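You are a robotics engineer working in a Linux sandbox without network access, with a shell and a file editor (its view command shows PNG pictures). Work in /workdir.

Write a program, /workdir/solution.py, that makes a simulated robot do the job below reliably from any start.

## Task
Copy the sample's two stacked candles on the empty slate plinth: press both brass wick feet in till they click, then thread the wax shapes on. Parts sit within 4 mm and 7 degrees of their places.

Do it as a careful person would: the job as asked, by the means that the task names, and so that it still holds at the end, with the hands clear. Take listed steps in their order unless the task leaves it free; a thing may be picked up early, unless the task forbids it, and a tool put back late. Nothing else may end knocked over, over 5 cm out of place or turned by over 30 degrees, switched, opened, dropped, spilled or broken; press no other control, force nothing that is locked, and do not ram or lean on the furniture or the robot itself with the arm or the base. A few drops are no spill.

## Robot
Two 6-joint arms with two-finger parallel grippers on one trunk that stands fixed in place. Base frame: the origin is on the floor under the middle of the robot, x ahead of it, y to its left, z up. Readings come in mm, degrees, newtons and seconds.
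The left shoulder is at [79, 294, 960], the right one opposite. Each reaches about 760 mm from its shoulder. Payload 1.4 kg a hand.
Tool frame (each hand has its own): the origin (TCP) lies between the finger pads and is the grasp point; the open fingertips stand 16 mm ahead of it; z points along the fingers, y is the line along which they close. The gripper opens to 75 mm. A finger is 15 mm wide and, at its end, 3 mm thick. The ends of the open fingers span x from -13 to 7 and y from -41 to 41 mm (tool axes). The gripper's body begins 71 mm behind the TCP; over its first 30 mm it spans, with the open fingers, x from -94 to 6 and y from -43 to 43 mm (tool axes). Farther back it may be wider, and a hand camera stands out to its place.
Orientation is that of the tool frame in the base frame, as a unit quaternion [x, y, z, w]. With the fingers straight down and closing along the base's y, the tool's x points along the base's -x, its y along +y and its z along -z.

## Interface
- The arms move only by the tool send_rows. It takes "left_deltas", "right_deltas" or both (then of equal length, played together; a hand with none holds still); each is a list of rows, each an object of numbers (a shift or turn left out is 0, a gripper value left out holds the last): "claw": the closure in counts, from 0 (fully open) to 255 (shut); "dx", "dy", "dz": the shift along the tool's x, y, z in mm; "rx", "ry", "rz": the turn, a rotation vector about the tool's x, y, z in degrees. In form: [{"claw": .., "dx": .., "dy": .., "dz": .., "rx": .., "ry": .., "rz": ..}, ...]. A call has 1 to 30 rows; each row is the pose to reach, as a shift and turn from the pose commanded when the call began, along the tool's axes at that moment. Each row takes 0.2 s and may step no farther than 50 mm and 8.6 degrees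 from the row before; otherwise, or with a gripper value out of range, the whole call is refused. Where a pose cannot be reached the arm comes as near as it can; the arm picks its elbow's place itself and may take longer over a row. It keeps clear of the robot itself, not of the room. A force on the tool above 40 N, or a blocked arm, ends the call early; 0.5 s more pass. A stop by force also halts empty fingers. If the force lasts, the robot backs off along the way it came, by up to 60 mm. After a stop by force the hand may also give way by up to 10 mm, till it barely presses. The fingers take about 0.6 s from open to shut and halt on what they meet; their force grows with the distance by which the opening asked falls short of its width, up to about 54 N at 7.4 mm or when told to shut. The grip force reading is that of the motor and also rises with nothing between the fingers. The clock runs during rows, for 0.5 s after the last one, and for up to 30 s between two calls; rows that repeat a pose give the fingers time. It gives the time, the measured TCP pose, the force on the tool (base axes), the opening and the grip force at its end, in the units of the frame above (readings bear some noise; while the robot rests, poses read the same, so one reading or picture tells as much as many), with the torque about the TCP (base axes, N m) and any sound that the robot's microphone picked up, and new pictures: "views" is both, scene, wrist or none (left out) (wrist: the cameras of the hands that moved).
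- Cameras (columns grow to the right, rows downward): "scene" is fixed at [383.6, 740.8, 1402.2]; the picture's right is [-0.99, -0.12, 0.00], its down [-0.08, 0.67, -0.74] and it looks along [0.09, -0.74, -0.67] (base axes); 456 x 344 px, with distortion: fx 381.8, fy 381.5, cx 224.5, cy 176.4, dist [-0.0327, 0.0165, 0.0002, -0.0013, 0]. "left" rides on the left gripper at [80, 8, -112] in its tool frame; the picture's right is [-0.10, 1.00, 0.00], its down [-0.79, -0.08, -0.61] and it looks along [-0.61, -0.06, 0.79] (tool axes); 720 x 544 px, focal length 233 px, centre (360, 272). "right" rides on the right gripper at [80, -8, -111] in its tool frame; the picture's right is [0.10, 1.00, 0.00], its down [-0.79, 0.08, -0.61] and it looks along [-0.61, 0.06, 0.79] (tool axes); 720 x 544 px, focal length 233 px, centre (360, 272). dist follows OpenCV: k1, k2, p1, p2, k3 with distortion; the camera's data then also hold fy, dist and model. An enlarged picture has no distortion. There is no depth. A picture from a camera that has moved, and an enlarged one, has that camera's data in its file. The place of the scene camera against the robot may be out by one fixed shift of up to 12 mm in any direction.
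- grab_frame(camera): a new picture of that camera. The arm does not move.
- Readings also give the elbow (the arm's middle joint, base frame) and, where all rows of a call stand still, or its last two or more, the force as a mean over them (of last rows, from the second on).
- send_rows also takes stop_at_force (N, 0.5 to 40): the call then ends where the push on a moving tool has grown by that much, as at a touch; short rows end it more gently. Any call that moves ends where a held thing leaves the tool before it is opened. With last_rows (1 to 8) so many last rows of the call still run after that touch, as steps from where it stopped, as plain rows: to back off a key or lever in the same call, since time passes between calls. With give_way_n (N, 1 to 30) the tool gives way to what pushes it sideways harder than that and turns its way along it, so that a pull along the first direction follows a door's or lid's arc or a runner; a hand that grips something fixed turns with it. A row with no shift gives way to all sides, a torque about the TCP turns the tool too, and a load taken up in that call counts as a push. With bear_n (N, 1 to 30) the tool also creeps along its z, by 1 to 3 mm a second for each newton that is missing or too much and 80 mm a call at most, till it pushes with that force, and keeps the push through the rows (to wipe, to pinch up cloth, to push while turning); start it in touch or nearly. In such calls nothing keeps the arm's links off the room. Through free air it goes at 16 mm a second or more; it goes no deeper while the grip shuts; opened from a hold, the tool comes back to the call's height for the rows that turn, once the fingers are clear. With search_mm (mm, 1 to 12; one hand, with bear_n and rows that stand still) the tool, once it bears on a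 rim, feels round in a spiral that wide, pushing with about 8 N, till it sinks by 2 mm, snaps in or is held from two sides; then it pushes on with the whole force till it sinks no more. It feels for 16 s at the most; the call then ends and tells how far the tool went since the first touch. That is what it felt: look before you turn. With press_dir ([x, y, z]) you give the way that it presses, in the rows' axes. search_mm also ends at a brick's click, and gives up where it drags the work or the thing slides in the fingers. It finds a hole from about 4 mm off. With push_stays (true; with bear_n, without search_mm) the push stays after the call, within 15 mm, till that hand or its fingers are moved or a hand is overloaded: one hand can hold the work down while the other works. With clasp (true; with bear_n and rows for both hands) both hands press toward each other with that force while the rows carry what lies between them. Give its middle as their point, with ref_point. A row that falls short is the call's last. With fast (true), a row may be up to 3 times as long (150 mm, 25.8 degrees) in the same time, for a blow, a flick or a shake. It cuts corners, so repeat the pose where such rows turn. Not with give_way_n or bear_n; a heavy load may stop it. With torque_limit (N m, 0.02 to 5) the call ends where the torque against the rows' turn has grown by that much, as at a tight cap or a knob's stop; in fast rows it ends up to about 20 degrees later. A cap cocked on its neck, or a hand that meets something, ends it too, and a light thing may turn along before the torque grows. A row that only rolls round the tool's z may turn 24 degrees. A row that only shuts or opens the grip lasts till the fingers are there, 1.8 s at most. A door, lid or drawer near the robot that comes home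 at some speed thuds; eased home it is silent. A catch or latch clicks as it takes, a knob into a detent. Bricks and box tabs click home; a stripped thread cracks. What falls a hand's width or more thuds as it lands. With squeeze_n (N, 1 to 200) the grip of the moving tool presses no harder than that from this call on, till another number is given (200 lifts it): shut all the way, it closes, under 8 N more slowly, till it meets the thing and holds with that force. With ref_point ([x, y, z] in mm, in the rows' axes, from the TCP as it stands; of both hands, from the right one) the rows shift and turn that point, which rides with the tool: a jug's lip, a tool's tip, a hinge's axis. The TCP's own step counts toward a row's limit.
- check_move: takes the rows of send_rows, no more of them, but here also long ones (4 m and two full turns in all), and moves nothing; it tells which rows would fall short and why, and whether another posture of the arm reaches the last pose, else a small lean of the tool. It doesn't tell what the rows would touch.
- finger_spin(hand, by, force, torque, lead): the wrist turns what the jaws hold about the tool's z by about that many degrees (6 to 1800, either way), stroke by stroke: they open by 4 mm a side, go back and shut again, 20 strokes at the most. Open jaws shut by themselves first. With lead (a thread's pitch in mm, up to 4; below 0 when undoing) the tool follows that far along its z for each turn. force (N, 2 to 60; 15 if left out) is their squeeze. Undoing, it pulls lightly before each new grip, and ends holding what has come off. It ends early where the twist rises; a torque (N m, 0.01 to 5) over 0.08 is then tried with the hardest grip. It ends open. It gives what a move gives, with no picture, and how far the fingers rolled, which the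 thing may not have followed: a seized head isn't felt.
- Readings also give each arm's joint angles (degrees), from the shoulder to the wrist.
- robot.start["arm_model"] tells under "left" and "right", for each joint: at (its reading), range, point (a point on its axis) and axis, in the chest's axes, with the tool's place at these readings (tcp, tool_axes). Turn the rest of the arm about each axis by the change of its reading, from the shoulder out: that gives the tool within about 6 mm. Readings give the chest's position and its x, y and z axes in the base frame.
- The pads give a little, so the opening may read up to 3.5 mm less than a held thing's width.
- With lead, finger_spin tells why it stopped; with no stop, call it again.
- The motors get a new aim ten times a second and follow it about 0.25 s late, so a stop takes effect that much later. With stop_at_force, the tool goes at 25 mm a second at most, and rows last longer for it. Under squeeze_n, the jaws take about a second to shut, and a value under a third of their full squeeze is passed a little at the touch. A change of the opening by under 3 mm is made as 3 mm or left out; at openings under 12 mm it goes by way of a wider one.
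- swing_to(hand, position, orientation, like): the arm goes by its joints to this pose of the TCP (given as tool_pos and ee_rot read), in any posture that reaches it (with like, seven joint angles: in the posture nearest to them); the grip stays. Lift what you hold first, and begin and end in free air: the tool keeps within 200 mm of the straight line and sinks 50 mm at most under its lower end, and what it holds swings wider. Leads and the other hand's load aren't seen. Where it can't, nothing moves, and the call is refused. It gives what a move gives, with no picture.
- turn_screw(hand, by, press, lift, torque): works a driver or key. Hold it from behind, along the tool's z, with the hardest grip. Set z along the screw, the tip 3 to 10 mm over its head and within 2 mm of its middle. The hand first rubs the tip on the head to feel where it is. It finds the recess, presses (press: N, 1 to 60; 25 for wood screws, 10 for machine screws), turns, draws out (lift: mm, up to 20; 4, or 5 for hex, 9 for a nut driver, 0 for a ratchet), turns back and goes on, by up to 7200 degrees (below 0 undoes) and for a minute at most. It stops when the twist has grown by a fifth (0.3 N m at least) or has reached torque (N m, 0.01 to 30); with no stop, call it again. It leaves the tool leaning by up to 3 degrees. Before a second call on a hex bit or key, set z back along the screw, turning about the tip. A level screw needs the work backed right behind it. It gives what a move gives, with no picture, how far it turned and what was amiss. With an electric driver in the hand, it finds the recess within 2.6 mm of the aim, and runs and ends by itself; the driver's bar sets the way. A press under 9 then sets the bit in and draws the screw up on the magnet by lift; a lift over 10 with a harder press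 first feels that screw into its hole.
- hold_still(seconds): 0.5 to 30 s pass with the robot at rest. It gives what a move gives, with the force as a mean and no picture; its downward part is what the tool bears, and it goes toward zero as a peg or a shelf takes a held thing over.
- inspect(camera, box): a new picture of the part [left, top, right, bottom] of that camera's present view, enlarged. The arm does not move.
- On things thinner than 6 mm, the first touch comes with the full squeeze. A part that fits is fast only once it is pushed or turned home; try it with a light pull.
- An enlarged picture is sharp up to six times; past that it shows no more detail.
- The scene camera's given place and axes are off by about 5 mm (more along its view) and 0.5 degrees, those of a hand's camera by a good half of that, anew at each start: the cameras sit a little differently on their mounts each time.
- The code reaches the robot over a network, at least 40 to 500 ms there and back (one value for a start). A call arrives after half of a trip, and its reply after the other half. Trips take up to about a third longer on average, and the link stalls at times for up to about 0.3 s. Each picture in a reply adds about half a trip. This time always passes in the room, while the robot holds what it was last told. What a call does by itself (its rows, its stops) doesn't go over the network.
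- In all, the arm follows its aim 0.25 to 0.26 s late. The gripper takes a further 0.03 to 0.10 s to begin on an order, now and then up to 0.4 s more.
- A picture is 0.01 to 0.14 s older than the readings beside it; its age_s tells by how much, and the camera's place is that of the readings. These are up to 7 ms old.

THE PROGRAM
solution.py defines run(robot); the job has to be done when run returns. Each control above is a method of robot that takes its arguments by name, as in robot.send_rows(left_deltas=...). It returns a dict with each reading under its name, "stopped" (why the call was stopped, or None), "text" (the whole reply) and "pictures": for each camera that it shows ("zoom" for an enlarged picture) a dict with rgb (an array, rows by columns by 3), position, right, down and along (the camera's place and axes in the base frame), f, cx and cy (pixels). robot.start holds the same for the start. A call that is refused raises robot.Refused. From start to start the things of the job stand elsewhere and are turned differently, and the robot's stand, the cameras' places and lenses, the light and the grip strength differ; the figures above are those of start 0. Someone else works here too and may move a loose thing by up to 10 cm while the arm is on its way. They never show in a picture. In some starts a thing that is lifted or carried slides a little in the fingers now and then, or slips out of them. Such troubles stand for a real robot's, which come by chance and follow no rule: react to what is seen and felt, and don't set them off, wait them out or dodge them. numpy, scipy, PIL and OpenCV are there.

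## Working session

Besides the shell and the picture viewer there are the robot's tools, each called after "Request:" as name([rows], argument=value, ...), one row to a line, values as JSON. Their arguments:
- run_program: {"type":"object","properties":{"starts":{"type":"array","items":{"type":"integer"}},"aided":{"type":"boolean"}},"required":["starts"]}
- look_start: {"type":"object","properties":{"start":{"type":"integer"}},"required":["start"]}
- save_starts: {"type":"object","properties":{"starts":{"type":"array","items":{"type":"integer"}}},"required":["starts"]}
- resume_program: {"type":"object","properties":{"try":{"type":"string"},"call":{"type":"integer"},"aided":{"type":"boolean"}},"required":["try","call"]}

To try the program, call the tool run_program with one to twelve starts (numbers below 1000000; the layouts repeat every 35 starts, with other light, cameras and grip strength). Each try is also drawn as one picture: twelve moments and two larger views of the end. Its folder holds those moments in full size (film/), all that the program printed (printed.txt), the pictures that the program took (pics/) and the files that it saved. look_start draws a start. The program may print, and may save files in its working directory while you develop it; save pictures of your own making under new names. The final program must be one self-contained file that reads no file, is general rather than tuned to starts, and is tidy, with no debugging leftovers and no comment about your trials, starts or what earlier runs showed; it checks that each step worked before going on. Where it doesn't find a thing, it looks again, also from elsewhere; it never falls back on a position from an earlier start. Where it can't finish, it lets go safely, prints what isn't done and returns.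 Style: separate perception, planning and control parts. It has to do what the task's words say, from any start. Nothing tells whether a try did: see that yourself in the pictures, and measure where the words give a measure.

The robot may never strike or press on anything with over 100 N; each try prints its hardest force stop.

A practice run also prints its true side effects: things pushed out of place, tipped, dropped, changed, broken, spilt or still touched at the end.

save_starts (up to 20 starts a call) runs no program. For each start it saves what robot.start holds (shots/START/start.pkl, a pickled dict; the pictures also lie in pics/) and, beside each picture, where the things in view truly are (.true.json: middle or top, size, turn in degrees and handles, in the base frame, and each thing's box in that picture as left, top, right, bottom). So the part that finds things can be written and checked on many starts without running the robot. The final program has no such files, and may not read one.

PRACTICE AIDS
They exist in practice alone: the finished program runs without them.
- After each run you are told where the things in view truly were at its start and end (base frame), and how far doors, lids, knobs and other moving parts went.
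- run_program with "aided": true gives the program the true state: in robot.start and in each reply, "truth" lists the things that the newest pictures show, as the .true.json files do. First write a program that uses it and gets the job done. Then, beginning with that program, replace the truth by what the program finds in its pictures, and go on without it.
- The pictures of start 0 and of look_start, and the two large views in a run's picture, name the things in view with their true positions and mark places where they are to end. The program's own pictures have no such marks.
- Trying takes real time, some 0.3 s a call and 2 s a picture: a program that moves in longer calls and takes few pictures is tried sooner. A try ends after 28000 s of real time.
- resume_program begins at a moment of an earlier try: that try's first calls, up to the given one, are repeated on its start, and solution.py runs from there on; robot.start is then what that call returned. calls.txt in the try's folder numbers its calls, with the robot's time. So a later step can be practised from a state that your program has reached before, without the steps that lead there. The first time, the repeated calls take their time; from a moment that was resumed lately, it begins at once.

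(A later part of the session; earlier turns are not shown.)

```bash
cd /workdir; ls -la . src dev; wc -l src/*.py; cat src/a_head.py src/b_robot.py
```

```text
.:
total 100
drwxr-xr-x  9 agent agent  4096 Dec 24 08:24 .
drwxr-xr-x 22 root  root   4096 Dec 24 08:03 ..
drwxr-xr-x  2 agent agent  4096 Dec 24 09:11 __pycache__
drwxr-xr-x  2 agent agent  4096 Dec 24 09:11 dev
drwxr-xr-x  2 agent agent  4096 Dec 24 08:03 pics
drwxr-xr-x 16 agent agent  4096 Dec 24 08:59 runs
drwxr-xr-x 37 agent agent  4096 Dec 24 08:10 shots
-rw-r--r--  1 agent agent 63312 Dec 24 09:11 solution.py
drwxr-xr-x  2 agent agent  4096 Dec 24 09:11 src
drwxr-xr-x  3 agent agent  4096 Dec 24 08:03 start0

dev:
total 320256
drwxr-xr-x 2 agent agent     4096 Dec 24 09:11 .
drwxr-xr-x 9 agent agent     4096 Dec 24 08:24 ..
-rw-r--r-- 1 agent agent  1783015 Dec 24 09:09 a.png
-rw-r--r-- 1 agent agent   687966 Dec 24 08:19 b.png
-rw-r--r-- 1 agent agent     2067 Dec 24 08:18 ba.py
-rw-r--r-- 1 agent agent 52729689 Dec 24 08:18 ba0.pkl
-rw-r--r-- 1 agent agent 52730844 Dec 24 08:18 ba32.pkl
-rw-r--r-- 1 agent agent 52755153 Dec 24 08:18 ba8.pkl
-rwxr-xr-x 1 agent agent      210 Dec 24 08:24 build.sh
-rw-r--r-- 1 agent agent 52715224 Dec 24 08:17 cal0.pkl
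-rw-r--r-- 1 agent agent 52716379 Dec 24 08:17 cal32.pkl
-rw-r--r-- 1 agent agent 52740688 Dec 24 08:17 cal8.pkl
-rw-r--r-- 1 agent agent     4198 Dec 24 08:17 calib.py
-rw-r--r-- 1 agent agent     1982 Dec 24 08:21 col.py
-rw-r--r-- 1 agent agent      308 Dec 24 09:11 ed.py
-rw-r--r-- 1 agent agent     1087 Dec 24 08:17 errm.py
-rw-r--r-- 1 agent agent      492 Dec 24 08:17 errm2.py
-rw-r--r-- 1 agent agent     2399 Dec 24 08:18 errm3.py
-rw-r--r-- 1 agent agent     2418 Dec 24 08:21 fing.py
-rw-r--r-- 1 agent agent      635 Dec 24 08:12 geo.py
-rw-r--r-- 1 agent agent      832 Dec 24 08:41 id1.py
-rw-r--r-- 1 agent agent     1472 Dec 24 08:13 kin.py
-rw-r--r-- 1 agent agent  2880283 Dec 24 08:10 m0.png
-rw-r--r-- 1 agent agent  2815963 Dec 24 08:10 m1.png
-rw-r--r-- 1 agent agent  2780186 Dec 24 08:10 m2.png
-rw-r--r-- 1 agent agent      735 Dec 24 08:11 mont.py
-rw-r--r-- 1 agent agent   115928 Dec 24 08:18 obj0.pkl
-rw-r--r-- 1 agent agent   115928 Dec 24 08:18 obj32.pkl
-rw-r--r-- 1 agent agent   115928 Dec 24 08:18 obj8.pkl
-rw-r--r-- 1 agent agent     2654 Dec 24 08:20 old_base.py
-rw-r--r-- 1 agent agent     2000 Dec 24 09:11 p1.py
-rw-r--r-- 1 agent agent      945 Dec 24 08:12 reach.py
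-rw-r--r-- 1 agent agent     1440 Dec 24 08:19 shelf.py
-rw-r--r-- 1 agent agent    63312 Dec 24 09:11 sol.py
-rw-r--r-- 1 agent agent     1651 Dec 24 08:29 surv.py
-rw-r--r-- 1 agent agent     1593 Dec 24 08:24 t1.py
-rw-r--r-- 1 agent agent     1960 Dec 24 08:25 t2.py
-rw-r--r-- 1 agent agent      778 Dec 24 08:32 t3.py
-rw-r--r-- 1 agent agent     1148 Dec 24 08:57 t4.py
-rw-r--r-- 1 agent agent     1061 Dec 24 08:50 t5.py
-rw-r--r-- 1 agent agent     1512 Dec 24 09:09 t6.py
-rw-r--r-- 1 agent agent     1868 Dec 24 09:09 t7.py
-rw-r--r-- 1 agent agent      557 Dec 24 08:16 trk.py
-rw-r--r-- 1 agent agent      350 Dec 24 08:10 truth.py
-rw-r--r-- 1 agent agent     2808 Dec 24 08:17 vis0.py
-rw-r--r-- 1 agent agent      796 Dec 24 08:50 vz.py
-rw-r--r-- 1 agent agent     1706 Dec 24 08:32 x1.py
-rw-r--r-- 1 agent agent      999 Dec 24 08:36 x2.py
-rw-r--r-- 1 agent agent     1412 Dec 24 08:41 x3.py
-rw-r--r-- 1 agent agent     2758 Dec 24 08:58 x4.py
-rw-r--r-- 1 agent agent     5688 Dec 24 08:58 x_common.py

src:
total 84
drwxr-xr-x 2 agent agent  4096 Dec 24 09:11 .
drwxr-xr-x 9 agent agent  4096 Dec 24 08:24 ..
-rw-r--r-- 1 agent agent  2544 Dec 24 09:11 a_head.py
-rw-r--r-- 1 agent agent  6705 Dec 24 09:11 b_robot.py
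-rw-r--r-- 1 agent agent 12679 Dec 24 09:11 c_vision.py
-rw-r--r-- 1 agent agent  7675 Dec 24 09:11 d_filter.py
-rw-r--r-- 1 agent agent 17144 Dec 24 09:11 e_scene.py
-rw-r--r-- 1 agent agent 12146 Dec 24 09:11 g_plan.py
-rw-r--r-- 1 agent agent  4419 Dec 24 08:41 h_control.py
   92 src/a_head.py
  172 src/b_robot.py
  263 src/c_vision.py
  162 src/d_filter.py
  343 src/e_scene.py
  266 src/g_plan.py
  103 src/h_control.py
 1401 total
"""Copy the sample's two stacked candles onto the empty slate plinth.

The hand cameras find the parts by colour and outline. One Kalman filter keeps the
map of the table together with the errors of both arms, so that poses can be
planned and reached as they truly are. Lengths are in mm, angles in degrees.

Sections: geometry, the robot, the parts, perception, planning, control, the job.
"""

import math
from dataclasses import dataclass
from functools import cache, cached_property
from itertools import product

import cv2
import numpy as np
from scipy.linalg import solve_triangular
from scipy.ndimage import gaussian_filter1d, maximum_filter1d
from scipy.spatial.transform import Rotation


class Setback(Exception):
    """A step did not work, but may be tried again."""


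class Unfinished(Exception):
    """The job cannot be finished."""


# ======================================================================================
# Geometry: poses are 4 x 4 matrices
# ======================================================================================

X, Y, Z = 0, 1, 2
UP = np.array([0.0, 0.0, 1.0])


def shift(x=0.0, y=0.0, z=0.0):
    pose = np.eye(4)
    pose[:3, 3] = x, y, z
    return pose


def turn(axis, angle):
    cos, sin = math.cos(math.radians(angle)), math.sin(math.radians(angle))
    i, j = (axis + 1) % 3, (axis + 2) % 3
    pose = np.eye(4)
    pose[i, i], pose[i, j], pose[j, i], pose[j, j] = cos, -sin, sin, cos
    return pose


def invert(pose):
    inverse = np.eye(4)
    inverse[:3, :3] = pose[:3, :3].T
    inverse[:3, 3] = -pose[:3, 3] @ pose[:3, :3]
    return inverse


def apply(pose, points):
    return np.asarray(points) @ pose[:3, :3].T + pose[:3, 3]


def nudged(pose, step):
    """The pose shifted by step[:3] and turned about its origin by step[3:]."""
    moved = shift(*(pose[:3, 3] + step[:3]))
    moved[:3, :3] = cv2.Rodrigues(np.radians(step[3:]))[0] @ pose[:3, :3]
    return moved


def step_between(start, goal):
    """The step that nudges start onto goal."""
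    rotation = Rotation.from_matrix(goal[:3, :3] @ start[:3, :3].T)
    return np.r_[goal[:3, 3] - start[:3, 3], rotation.as_rotvec(degrees=True)]


def norm(vectors):
    return np.linalg.norm(vectors, axis=-1)


def unit(vectors):
    return vectors / np.maximum(norm(vectors), 1e-9)[..., None]


def lean_of(pose):
    """The angle between the pose's z axis and the vertical."""
    return math.degrees(math.acos(np.clip(pose[Z, Z], -1, 1)))


def lattice(*axes):
    return np.array(list(product(*axes)), float)


# ======================================================================================
# The robot
# ======================================================================================

SIDES = {"left": 1, "right": -1}
SHOULDER = {side: shift(60, 300 * sign, 960) for side, sign in SIDES.items()}
SHOULDER_OFFSET, UPPER_ARM, FOREARM, WRIST_LINK = 20.0, 264.0, 252.25, 74.0
FOREARM_BEND = 13.76
WRIST_TO_TCP = shift(44.0, 0.0, 166.3)
JOINT_AXES = (Z, Y, Y, Y, X, Z)
JOINT_RANGE = np.array([[-140, 140], [-25, 116], [28, 155], [-86, 86], [-86, 86], [-116, 116]])
LINK_WEIGHTS = np.array([0.0, 11.8, 9.3, 3.9, 0.0, 7.8])  # N, lumped at each link's end
HAND_CENTRE = np.array([-44.0, 0.0, -100.0])
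JOINT_GIVE = np.degrees(1 / np.array([80, 80, 80, 10, 10, 10]))  # per N m
FULL_OPENING = 75.0
GRIP_POINT = np.array([0.0, 0.0, 6.0])  # where a held part's axis crosses the pads
FINGERTIP_CORNERS = lattice((-6, 6), (0,), (14,))
PALM, PALM_EDGE = -64.0, 6.0  # the gripper's body lies behind this z and this x
SHELF = lattice((-100, 160), (-450, 450), (810, 865))  # the robot's own, under its shoulders

# Straight edges of a fingertip in tool axes, y counted from its pad.
FINGERTIP_EDGES = np.array([
    [(6.0, 3.1, 12.2), (6.3, 7.2, -13.0)],
    [(6.0, -0.1, 13.2), (6.0, 3.1, 13.2)],
    [(6.0, -0.1, 13.2), (-5.7, -0.1, 13.2)],
    [(-5.7, -0.1, 13.2), (-26.8, 0.3, -10.8)],
])


def joint_frames(joints):
    """The frames of the six joints and of the TCP, seen from the shoulder."""
    links = (
        np.eye(4),
        shift(x=SHOULDER_OFFSET),
        shift(z=UPPER_ARM) @ turn(Y, -FOREARM_BEND),
        shift(z=FOREARM) @ turn(Y, FOREARM_BEND),
        shift(z=WRIST_LINK),
        np.eye(4),
    )
    frames = [np.eye(4)]
    for link, axis, angle in zip(links, JOINT_AXES, joints):
        frames.append(frames[-1] @ link @ turn(axis, angle))
    return np.array(frames[1:] + [frames[-1] @ WRIST_TO_TCP])


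def joints_for(pose):
    """Elbow-up joint angles for a TCP pose seen from the shoulder.

    Beyond the arm's reach the elbow comes out straight, at the end of its range.
    """
    x, y, z = pose[:3, 3] - pose[:3, :3] @ WRIST_TO_TCP[:3, 3]
    heading = math.atan2(y, x)
    hand = turn(Z, -math.degrees(heading)) @ pose
    pitch = math.atan2(hand[X, Z], hand[Z, Z]) % math.tau
    out = math.hypot(x, y) - SHOULDER_OFFSET - WRIST_LINK * math.sin(pitch)
    up = z - WRIST_LINK * math.cos(pitch)
    cosine = (out**2 + up**2 - UPPER_ARM**2 - FOREARM**2) / (2 * UPPER_ARM * FOREARM)
    bend = math.acos(max(-1.0, min(1.0, cosine)))
    shoulder = math.atan2(out, up) - math.atan2(
        FOREARM * math.sin(bend), UPPER_ARM + FOREARM * math.cos(bend))
    elbow = bend + math.radians(FOREARM_BEND)
    yaw = -math.asin(max(-1.0, min(1.0, hand[Y, Z])))
    roll = math.atan2(hand[Y, X], hand[Y, Y])
    return np.degrees([heading, shoulder, elbow, pitch - shoulder - elbow, yaw, roll])


def joint_axes(frames):
    return frames[np.arange(6), :3, JOINT_AXES]


def gravity_torques(joints):
    """What the arm's own weight puts on each joint, in N m."""
    frames = joint_frames(joints)
    ends = np.vstack([frames[1:6, :3, 3], apply(frames[6], HAND_CENTRE)])
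    levers = np.array([LINK_WEIGHTS[i:] @ (ends[i:] - frames[i, :3, 3]) for i in range(6)])
    return (np.cross(levers, -UP) * joint_axes(frames)).sum(axis=1) / 1000


def hand_pose(position, heading, lean):
    """A TCP pose with level jaws, the fingers leaning from straight down towards heading."""
    return shift(*position) @ turn(Z, heading) @ turn(Y, 180 - lean)


# ======================================================================================
# The parts
# ======================================================================================

TABLE = 740.0
PLINTH_SIZE = np.array([200.0, 96.0, 20.0])
SOCKETS = (-52.0, 52.0)  # along the plinth, whose name plate faces its -y
SOCKET_FLOOR = 15.0
WICK_HEIGHT, WICK_RADIUS = 142.0, 1.5


@dataclass(frozen=True)
class Shape:
    """A convex solid of revolution standing on its origin."""

    name: str
    profile: tuple  # (radius, height) from the bottom up

    @cached_property
    def cloud(self):
        angles = np.linspace(0, math.tau, 64, endpoint=False)
        return np.array([(r * math.cos(a), r * math.sin(a), z)
                         for r, z in self.profile for a in angles])

    @property
    def radius(self):
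        return max(r for r, _ in self.profile)

    @property
    def height(self):
        return self.profile[-1][1]


DISC = Shape("disc", ((25.5, 0), (27, 1.5), (27, 14.5), (25.5, 16)))
ROSETTE = Shape("rosette", ((22.1, 0), (23.6, 1.5), (23.6, 16.5), (22.1, 18)))
SAUCER = Shape("saucer", ((10, 0), (25, 7), (25, 15), (10, 22)))
BALL = Shape("ball", tuple((math.sqrt(18.95**2 - (z - 15)**2), z) for z in range(0, 31, 3)))
CONE = Shape("cone", ((17.5, 0), (17.5, 9.3), (6.6, 26)))
FOOT = Shape("wick foot", ((21.1, 0), (21.9, 0.8), (21.9, 13.2), (21.1, 14)))
PLINTH_CLOUD = np.vstack([lattice((-1, 1), (-1, 1), (-1, 1)) * (PLINTH_SIZE / 2 - bevel)
                          for bevel in 0.5 * (1 - np.eye(3))]) + UP * PLINTH_SIZE / 2

WAX_SHAPES = (
    ("red", DISC), ("yellow", DISC), ("teal", DISC),
    ("cream", ROSETTE), ("pink", ROSETTE), ("purple", ROSETTE),
    ("green", SAUCER), ("cream", SAUCER),
    ("orange", BALL), ("red", BALL), ("blue", CONE),
)

# Hue, saturation and value ranges in a picture balanced so that the table top is WOOD.
WOOD = np.array([0.75, 0.62, 0.45], np.float32)
COLOURS = {
    "red": ((-10, 13), (0.47, 1), (0.2, 2)),
    "pink": ((-25, 8), (0.18, 0.43), (0.4, 2)),
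    "orange": ((15, 28), (0.54, 1), (0.3, 2)),
    "yellow": ((36, 56), (0.54, 1), (0.35, 2)),
    "brass": ((30, 56), (0.52, 1), (0.2, 2)),
    "green": ((80, 140), (0.2, 1), (0.15, 2)),
    "teal": ((150, 195), (0.26, 1), (0.15, 2)),
    "blue": ((205, 235), (0.26, 1), (0.2, 2)),
    "purple": ((260, 312), (0.23, 1), (0.18, 2)),
    "cream": ((28, 65), (0.08, 0.28), (0.62, 2)),
    "pale": ((24, 70), (0.04, 0.36), (0.33, 2)),
    "slate": ((0, 360), (0, 0.18), (0.08, 0.55)),
    "wood": ((26, 39), (0.22, 0.51), (0.35, 1.2)),
}
IN_ANY_LIGHT = {"cream": "pale"}


@dataclass(eq=False)
class Thing:
    """A part or a plinth, and what is known of where it is."""

    name: str
    colour: str
    shape: Shape = None  # a plinth has none
    pose: np.ndarray = None  # None until it is found
    state: str = "missing"  # or "standing", "held", "mounted"
    seat: np.ndarray = None  # where on the plinth it belongs

    @property
    def cloud(self):
        return self.shape.cloud if self.shape else PLINTH_CLOUD

    @property
    def position(self):
        return self.pose[:3, 3]
```

```bash
cd /workdir; cat src/c_vision.py src/d_filter.py
```

```text
# ======================================================================================
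# Perception: measuring in one picture
# ======================================================================================


def wood_colour(rgb):
    """The table top's colour in a picture, or None if too little of it shows."""
    pixels = rgb[::4, ::4].astype(np.float32)
    hue, saturation, value = cv2.split(cv2.cvtColor(pixels / 255, cv2.COLOR_RGB2HSV))
    wood = (hue > 18) & (hue < 55) & (saturation > 0.2) & (saturation < 0.6) & (value > 0.3)
    return np.median(pixels[wood], axis=0) if wood.mean() > 0.15 else None


class View:
    """A colour-balanced picture with its lens and its camera's pose."""

    def __init__(self, picture, wood, pose):
        self.image = picture["rgb"].astype(np.float32) * (WOOD / wood)
        self.focal = picture["f"]
        self.centre = np.array([picture["cx"], picture["cy"]]) - 0.5
        self.pose = pose
        self.hand = self.blank()  # the pixels that the camera's own hand covers

    @property
    def eye(self):
        return self.pose[:3, 3]

    @cached_property
    def hsv(self):
        return cv2.cvtColor(cv2.GaussianBlur(self.image, (0, 0), 0.9), cv2.COLOR_RGB2HSV)

    def blank(self):
        return np.zeros(self.image.shape[:2], np.uint8)

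    def depth(self, points):
        return (points - self.eye) @ self.pose[:3, Z]

    def scale(self, point):
        """Pixels per mm at a point."""
        return self.focal / max(self.depth(point), 20.0)

    def overlooks(self, points, slant):
        """Which points are near, or at most slant times as far off as they lie below."""
        farthest = np.maximum(slant * (self.eye[Z] - points[..., Z]), 220)
        return (self.depth(points) > 30) & (norm(points - self.eye) < farthest)

    def project(self, points):
        local = (points - self.eye) @ self.pose[:3, :3]
        return local[..., :2] / np.maximum(local[..., 2:], 1.0) * self.focal + self.centre

    def on_level(self, pixel, height):
        """Where the ray through a pixel comes down to a height, or None."""
        ray = self.pose[:3, :3] @ np.r_[(pixel - self.centre) / self.focal, 1]
        return self.eye + ray * (height - self.eye[Z]) / ray[Z] if ray[Z] < -0.1 else None

    def slopes(self, points, normals):
        """Pixels that points move along their normals, per mm that they move in space."""
        local = (points - self.eye) @ self.pose[:3, :3]
        depth = np.maximum(local[:, 2:], 1.0)
        inward = (normals * local[:, :2]).sum(axis=1, keepdims=True) / depth
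        return np.hstack([normals, -inward]) * self.focal / depth @ self.pose[:3, :3].T

    def sample(self, pixels, layer=None, method=cv2.INTER_LINEAR):
        layer = self.image if layer is None else layer
        grid = np.clip(pixels, -9, 9999).astype(np.float32).reshape(len(pixels), -1, 2)
        values = cv2.remap(layer, grid, None, method, borderMode=cv2.BORDER_REPLICATE)
        return values.reshape(pixels.shape[:-1] + layer.shape[2:])

    def shows(self, pixels, covered=None):
        """Which pixels lie in the picture and are not covered."""
        covered = self.hand if covered is None else covered
        inside = ((pixels > 3) & (pixels < np.array(covered.shape[::-1]) - 4)).all(axis=-1)
        return inside & (self.sample(pixels, covered, cv2.INTER_NEAREST) == 0)

    def coloured(self, colour, pixels=None):
        """Which of the pixels, or of the whole picture, have a named colour."""
        hsv = self.hsv if pixels is None else self.sample(pixels, self.hsv, cv2.INTER_NEAREST)
        (first, last), (dull, vivid), (dark, light) = COLOURS[colour]
        hue, saturation, value = np.moveaxis(hsv, -1, 0)
        return (((hue - first) % 360 <= last - first) & (saturation >= dull)
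                & (saturation <= vivid) & (value >= dark) & (value <= light))

    def paint(self, mask, points, margin=2):
        """Add the silhouette of a convex cloud to a mask."""
        if self.depth(points).max() > 10:
            pixels = np.clip(self.project(points), -20000, 20000)
            hull = cv2.convexHull(np.round(pixels).astype(np.int32))
            cv2.fillConvexPoly(mask, hull, 1)
            if margin:
                cv2.polylines(mask, [hull], True, 1, 2 * margin)
        return mask


@dataclass
class Fit:
    """An outline fitted to a picture."""

    pose: np.ndarray
    points: np.ndarray  # on the outline, in the thing's own frame
    pixels: np.ndarray  # the edges found for them
    normals: np.ndarray
    seen: float  # the share of the outline that is in view
    support: float  # the share of that which lies on an edge
    scatter: float  # how far the edges lie from the outline, in pixels


def silhouette(cloud, count):
    """The outline of a convex cloud, as a function of the view and the cloud's pose."""

    def outline(view, pose):
        pixels = view.project(apply(pose, cloud))
        first = cv2.convexHull(pixels.astype(np.float32), returnPoints=False)[:, 0]
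        second = np.roll(first, -1)
        rays = unit(apply(pose, cloud[first]) - view.eye)
        ends = np.r_[0, np.cumsum(norm(np.roll(rays, -1, axis=0) - rays))]
        along = np.interp((np.arange(count) + 0.5) / count * ends[-1], ends, range(len(ends)))
        first, second = first[along.astype(int)], second[along.astype(int)]
        points = cloud[first] + (cloud[second] - cloud[first]) * (along % 1)[:, None]
        return points, unit(pixels[second] - pixels[first])[:, ::-1] * (1, -1)

    return outline


def wireframe(edges, count):
    """The outline made of given straight edges, with count points on each."""
    shares = ((np.arange(count) + 0.5) / count)[:, None, None]
    points = (edges[:, 0] * (1 - shares) + edges[:, 1] * shares).reshape(-1, 3)
    ahead = points + 0.1 * np.tile(unit(edges[:, 1] - edges[:, 0]), (count, 1))

    def outline(view, pose):
        along = view.project(apply(pose, ahead)) - view.project(apply(pose, points))
        return points, unit(along)[:, ::-1] * (1, -1)

    return outline


def edge_profiles(view, pixels, normals, reach, colour):
    """Offsets along the normals, the contrast at each, and its merit as a colour's border."""
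    offsets = np.arange(-math.ceil(reach) - 4, math.ceil(reach) + 4.1, 0.5)
    grid = pixels[:, None] + normals[:, None] * offsets[:, None]
    across = (normals[:, ::-1] * (1, -1))[:, None]
    values = np.mean([view.sample(grid + k * across) for k in (-1.2, 0, 1.2)], axis=0)
    change = 2 * gaussian_filter1d(values, 1.5, axis=1, order=1)
    grey = change.mean(axis=2, keepdims=True)
    contrast = np.hypot(grey[..., 0], 1.5 * norm(change - grey))
    merit = contrast**2 / (contrast**2 + 0.02**2)
    if colour:
        inside = view.coloured(colour, grid).astype(float)
        merit *= 0.6 + 0.2 * np.roll(inside, 5, axis=1) - 0.4 * np.roll(inside, -5, axis=1)
    return offsets, contrast, merit


def nearest_edges(profiles, expected, reach):
    """For each profile, the offset of the best edge near the expected one, if there is any."""
    offsets, contrast, merit = profiles
    before, middle, after = contrast[:, :-2], contrast[:, 1:-1], contrast[:, 2:]
    distance = (offsets[1:-1] - np.reshape(expected, (-1, 1))) / reach
    peaks = (middle >= before) & (middle > after) & (middle > 0.01) & (abs(distance) < 1.3)
    score = peaks * merit[:, 1:-1] * np.exp(-distance**2)
    best = np.arange(len(score)), score.argmax(axis=1)
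    curve = np.minimum(before[best] - 2 * middle[best] + after[best], -1e-9)
    return offsets[best[1] + 1] + 0.25 * (before[best] - after[best]) / curve, score[best] > 0


def best_slide(profiles, normals, visible, reach, swell):
    """The offsets by which an outline, slid and swollen as a whole, meets most edges."""
    offsets, _, merit = profiles
    steps = np.linspace(-reach, reach, 15)
    slides = lattice(steps, steps, np.linspace(-swell, swell, 5))
    moves = slides[:, :2] @ normals.T + slides[:, 2:]
    columns = np.clip(np.round(2 * (moves - offsets[0])).astype(int), 0, len(offsets) - 1)
    merit = maximum_filter1d(merit, 1 + 2 * round(reach / 7), axis=1) * visible[:, None]
    totals = merit[np.arange(len(normals)), columns].sum(axis=1)
    return moves[np.argmax(totals * (1 - 0.05 * (norm(slides) / reach)**2))]


def fit_outline(view, outline, guess, spread, colour=None, covered=None, search=4.0):
    """Fit a pose, which may differ from guess by about spread, to the picture's edges.

    Edges are sought up to search mm from the guess. Gives None if too little shows.
    """
    if view.depth(guess[:3, 3]) < 30:
        return None
    scale = view.scale(guess[:3, 3])
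    reach, tolerance = max(search * scale, 2.5), max(0.35 * scale, 0.7)
    step, pose = np.zeros(6), guess
    for width in (reach, reach / 3, 0, 0):
        points, normals = outline(view, pose)
        placed = apply(pose, points)
        pixels = view.project(placed)
        visible = view.shows(pixels, covered) & (view.depth(placed) > 20)
        if visible.sum() < 12:
            return None
        profiles = edge_profiles(view, pixels, normals, 1.3 * width + 2 * tolerance, colour)
        expected = best_slide(profiles, normals, visible, width, width / 4) if width else 0.0
        offsets, found = nearest_edges(profiles, expected, 2 * tolerance + width / 7)
        found &= visible
        offsets = np.where(found, offsets, 0.0)
        slopes = view.slopes(placed, normals)
        jacobian = np.hstack([slopes, np.radians(np.cross(placed - pose[:3, 3], slopes))])
        stiffness, errors = 1 / np.maximum(spread, 1e-3)**2, offsets - expected
        for _ in range(4):
            weights = found * 4 / (tolerance**2 + 2 * errors**2)
            change = np.linalg.solve(jacobian.T * weights @ jacobian + np.diag(stiffness),
                                     jacobian.T * weights @ offsets - stiffness * step)
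            errors = offsets - jacobian @ change
        step = step + change
        pose = nudged(guess, step)
    good = found & (abs(errors) < 1.3 * tolerance)
    scatter = np.minimum(np.where(found, abs(errors), np.inf), 2 * tolerance)[visible].mean()
    return Fit(pose, points[good], (pixels + normals * offsets[:, None])[good], normals[good],
               visible.mean(), good.sum() / visible.sum(), scatter)


def best_fit(fits):
    return min(filter(None, fits), key=lambda fit: fit.scatter, default=None)


def both_fingers(points, opening):
    """Points of one finger, y counted from its pad, put on each of the two fingers."""
    points = points + (0, opening / 2, 0)
    return points, points * (1, -1, 1)


def paint_hand(view, tool, opening):
    """Mark the pixels that the camera's own gripper covers."""
    tip = np.vstack([lattice((7, -7), (-0.5, 4), (14,)), lattice((7, -30), (-0.5, 8), (-12,))])
    root = np.vstack([tip[4:], lattice((7, -90), (-0.5,), (-68,)), [(7, 34, -56), (7, 34, -70)]])
    body = lattice((7, -60), (-55, 55), (-61, -130))
    for cloud in (*both_fingers(tip, opening), *both_fingers(root, opening), body):
        view.paint(view.hand, apply(tool, cloud))


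def fit_fingertips(view, tool, opening):
    """Fit the tool's position to the fingertips in its own camera's picture."""
    outline = wireframe(np.vstack(both_fingers(FINGERTIP_EDGES, opening)), 8)
    return best_fit(fit_outline(view, outline, shift(*(view.pose[:3, Z] * depth)) @ tool,
                                np.array([6, 6, 6, 0, 0, 0]), search=8) for depth in (-6, 0, 6))


def colour_share(view, cloud, colour, covered):
    """The share of a cloud's uncovered silhouette that has a colour."""
    points = cloud[::max(len(cloud) // 50, 1) | 1]
    middle = cloud.mean(axis=0)
    pixels = view.project(np.vstack([middle + k * (points - middle) for k in (0.4, 0.6, 0.8)]))
    visible = view.shows(pixels, covered)
    matching = view.coloured(IN_ANY_LIGHT.get(colour, colour), pixels)
    return (matching & visible).sum() / max(visible.sum(), 1)


def colour_spots(view, colour, covered):
    """Places on the table where the picture shows a part-sized patch of a colour."""
    mask = (view.coloured(colour) & (covered == 0)).astype(np.uint8)
    mask = cv2.morphologyEx(mask, cv2.MORPH_OPEN, np.ones((3, 3)))
    mask = cv2.morphologyEx(mask, cv2.MORPH_CLOSE, np.ones((5, 5)))
    _, _, stats, centres = cv2.connectedComponentsWithStats(mask)
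    for area, centre in zip(stats[1:, cv2.CC_STAT_AREA], centres[1:]):
        spot = view.on_level(centre, TABLE + 10)
        if (spot is not None and view.overlooks(spot, 2.2)
                and area > 50 and 250 < area / view.scale(spot)**2 < 6000):
            yield spot[:2]


# ======================================================================================
# Perception: the arms' errors and the places of things, estimated together
# ======================================================================================

# An arm's errors: joint zeros, joint sag per N m, its stand, its camera's mount, and a
# slack that changes from pose to pose. Each row gives the usual values, then their spread.
ZEROS, SAG, STAND, MOUNT, SLACK = (slice(i, i + 6) for i in range(0, 30, 6))
USUAL_ERRORS, ERROR_SPREAD = np.hstack([
    [(0, 0, 0, 0, 0, 0), (1, 1, 1, 2.5, 2.5, 3)],
    [(0, 0.04, 0.08, 0.2, 0.45, 0), (0.001, 0.04, 0.08, 0.15, 0.2, 0.001)],
    [(0, 0, 0, 0, 0, 0), (7, 7, 10, 0.5, 1, 0.001)],
    [(0, 0, 0, 0, 0, 0), (3, 3, 3, 0.3, 0.3, 0.3)],
    [(0, 0, 0, 0, 0, 0), (0.7, 0.7, 0.5, 0.08, 0.08, 0.08)],
])
SLACK_TRAVEL = 100.0  # the hand's travel over which its slack is forgotten
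UNKNOWN_PLACE = (40, 40, 20)


@dataclass
class Shot:
    """A hand camera's picture with the readings that go with it."""

    side: str
    joints: np.ndarray
    opening: float
    picture: dict


class Estimate:
    """A Kalman filter over each arm's errors and each thing's x, y and heading."""

    def __init__(self, mounts):
        self.mounts = mounts
        self.slots, self.mean, self.covariance = {}, np.zeros(0), np.zeros((0, 0))
        self.last_eye = {side: np.zeros(3) for side in mounts}
        for side in mounts:
            self.reset(side, USUAL_ERRORS, ERROR_SPREAD)

    def __getitem__(self, key):
        return self.mean[self.slots[key]]

    def reset(self, key, values, spread, part=slice(None)):
        """Replace all that is known of some values."""
        if key not in self.slots:
            self.slots[key] = len(self.mean) + np.arange(len(values))
            self.mean = np.pad(self.mean, (0, len(values)))
            self.covariance = np.pad(self.covariance, (0, len(values)))
        slots = self.slots[key][part]
        self.mean[slots] = values
        self.covariance[slots, :] = self.covariance[:, slots] = 0
        self.covariance[slots, slots] = np.square(spread)

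    def loosen(self, key, spread):
        """Allow for a change of some values."""
        self.covariance[self.slots[key], self.slots[key]] += np.square(spread)

    def place(self, thing, pose, spread=UNKNOWN_PLACE):
        heading = math.degrees(math.atan2(pose[Y, X], pose[X, X]))
        self.reset(thing, (*pose[:2, 3], heading), spread)
        thing.pose, thing.state = self.pose_of(thing), "standing"

    def reverse(self, thing):
        self.mean[self.slots[thing][2]] += 180
        thing.pose = self.pose_of(thing)

    def pose_of(self, thing):
        x, y, heading = self[thing]
        return shift(x, y, TABLE) @ turn(Z, heading)

    def tool_pose(self, side, joints, errors=None):
        """Where the TCP truly is when the joints read so."""
        errors = self[side] if errors is None else errors
        true_joints = joints + errors[ZEROS] + errors[SAG] * gravity_torques(joints)
        stand = nudged(SHOULDER[side], errors[STAND])
        return nudged(stand @ joint_frames(true_joints)[-1], errors[SLACK])

    def rough_joints_at(self, side, pose):
        stand = nudged(SHOULDER[side], self[side][STAND])
        return joints_for(invert(stand) @ pose) - self[side][ZEROS]

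    def joints_at(self, side, pose):
        """What the joints read when the TCP truly is at a pose."""
        joints = self.rough_joints_at(side, nudged(pose, -self[side][SLACK]))
        return joints - self[side][SAG] * gravity_torques(joints)

    def camera_pose(self, side, tool, errors=None):
        errors = self[side] if errors is None else errors
        return tool @ nudged(np.eye(4), errors[MOUNT]) @ self.mounts[side]

    def shot_pose(self, shot, errors=None):
        return self.camera_pose(shot.side, self.tool_pose(shot.side, shot.joints, errors), errors)

    def begin(self, shot):
        """Forget as much of the arm's slack as its travel since the last shot calls for."""
        eye = self.shot_pose(shot)[:3, 3]
        travel = norm(eye - self.last_eye[shot.side])
        self.last_eye[shot.side] = eye
        kept = math.exp(-math.sqrt((travel + 0.02) / SLACK_TRAVEL))
        slots = self.slots[shot.side][SLACK]
        self.mean[slots] *= kept
        self.covariance[slots, :] *= kept
        self.covariance[:, slots] *= kept
        self.covariance[slots, slots] += (1 - kept**2) * ERROR_SPREAD[SLACK]**2

    def update(self, shot, view, fits):
        """Take in the fitted outlines of one shot. A thing that does not agree has moved."""
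        prior, suspects = self.mean, set(fits)
        while fits:
            information = np.linalg.inv(self.covariance)
            self.mean = prior
            for _ in range(3):
                rows = self._linearise(shot, view, fits)
                jacobian, errors = (np.concatenate(part) for part in zip(*rows.values()))
                total = information + jacobian.T @ jacobian
                change = np.linalg.solve(
                    total, jacobian.T @ errors + information @ (prior - self.mean))
                self.mean = self.mean + change
            strain = {thing: self._strain(*rows[thing], change, information, prior, thing)
                      for thing in suspects}
            worst = max(strain, key=strain.get, default=None)
            if worst is None or strain[worst] < 40:
                self.covariance = np.linalg.inv(total)
                break
            suspects.remove(worst)
            self.loosen(worst, (5, 5, 3))
        view.pose = self.shot_pose(shot)

    def _strain(self, jacobian, errors, change, information, prior, thing):
        """How hard a thing's outline pulls against the rest, as a chi square."""
        slots = self.slots[thing]
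        own = jacobian[:, slots]
        pull = own.T @ (errors - jacobian @ change)
        give = np.linalg.inv(own.T @ own + 0.01 * np.eye(3))
        return pull @ (give + np.linalg.inv(information[np.ix_(slots, slots)])) @ pull

    def _linearise(self, shot, view, fits):
        """For each thing, the whitened Jacobian and errors of its edge points."""
        view.pose, arm_errors = self.shot_pose(shot), self[shot.side]
        camera_steps = np.array([step_between(view.pose, self.shot_pose(shot, arm_errors + e))
                                 for e in 0.01 * np.eye(len(arm_errors))]).T / 0.01
        rows = {}
        for thing, fit in fits.items():
            pose = self.pose_of(thing)
            points = apply(pose, fit.points)
            slopes, scale = view.slopes(points, fit.normals), view.scale(pose[:3, 3])
            jacobian = np.zeros((len(points), len(self.mean)))
            by_camera = -np.hstack([slopes, np.radians(np.cross(points - view.eye, slopes))])
            jacobian[:, self.slots[shot.side]] = by_camera @ camera_steps
            jacobian[:, self.slots[thing][:2]] = slopes[:, :2]
            if thing.shape is None:
                spin = np.radians(np.cross(points - pose[:3, 3], slopes)[:, Z])
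                jacobian[:, self.slots[thing][2]] = spin
            errors = ((fit.pixels - view.project(points)) * fit.normals).sum(axis=1)
            # Light and blur bias a whole outline alike: by a shift, a swell and a stretch.
            u, v = fit.normals.T
            bias = np.c_[u, v, 1.5 * np.ones_like(u), u * u - v * v, 2 * u * v]
            bias *= 0.15 + 0.1 * scale
            root = np.linalg.cholesky(0.4**2 * np.eye(len(points)) + bias @ bias.T)
            rows[thing] = [solve_triangular(root, part, lower=True) for part in (jacobian, errors)]
        return rows
```

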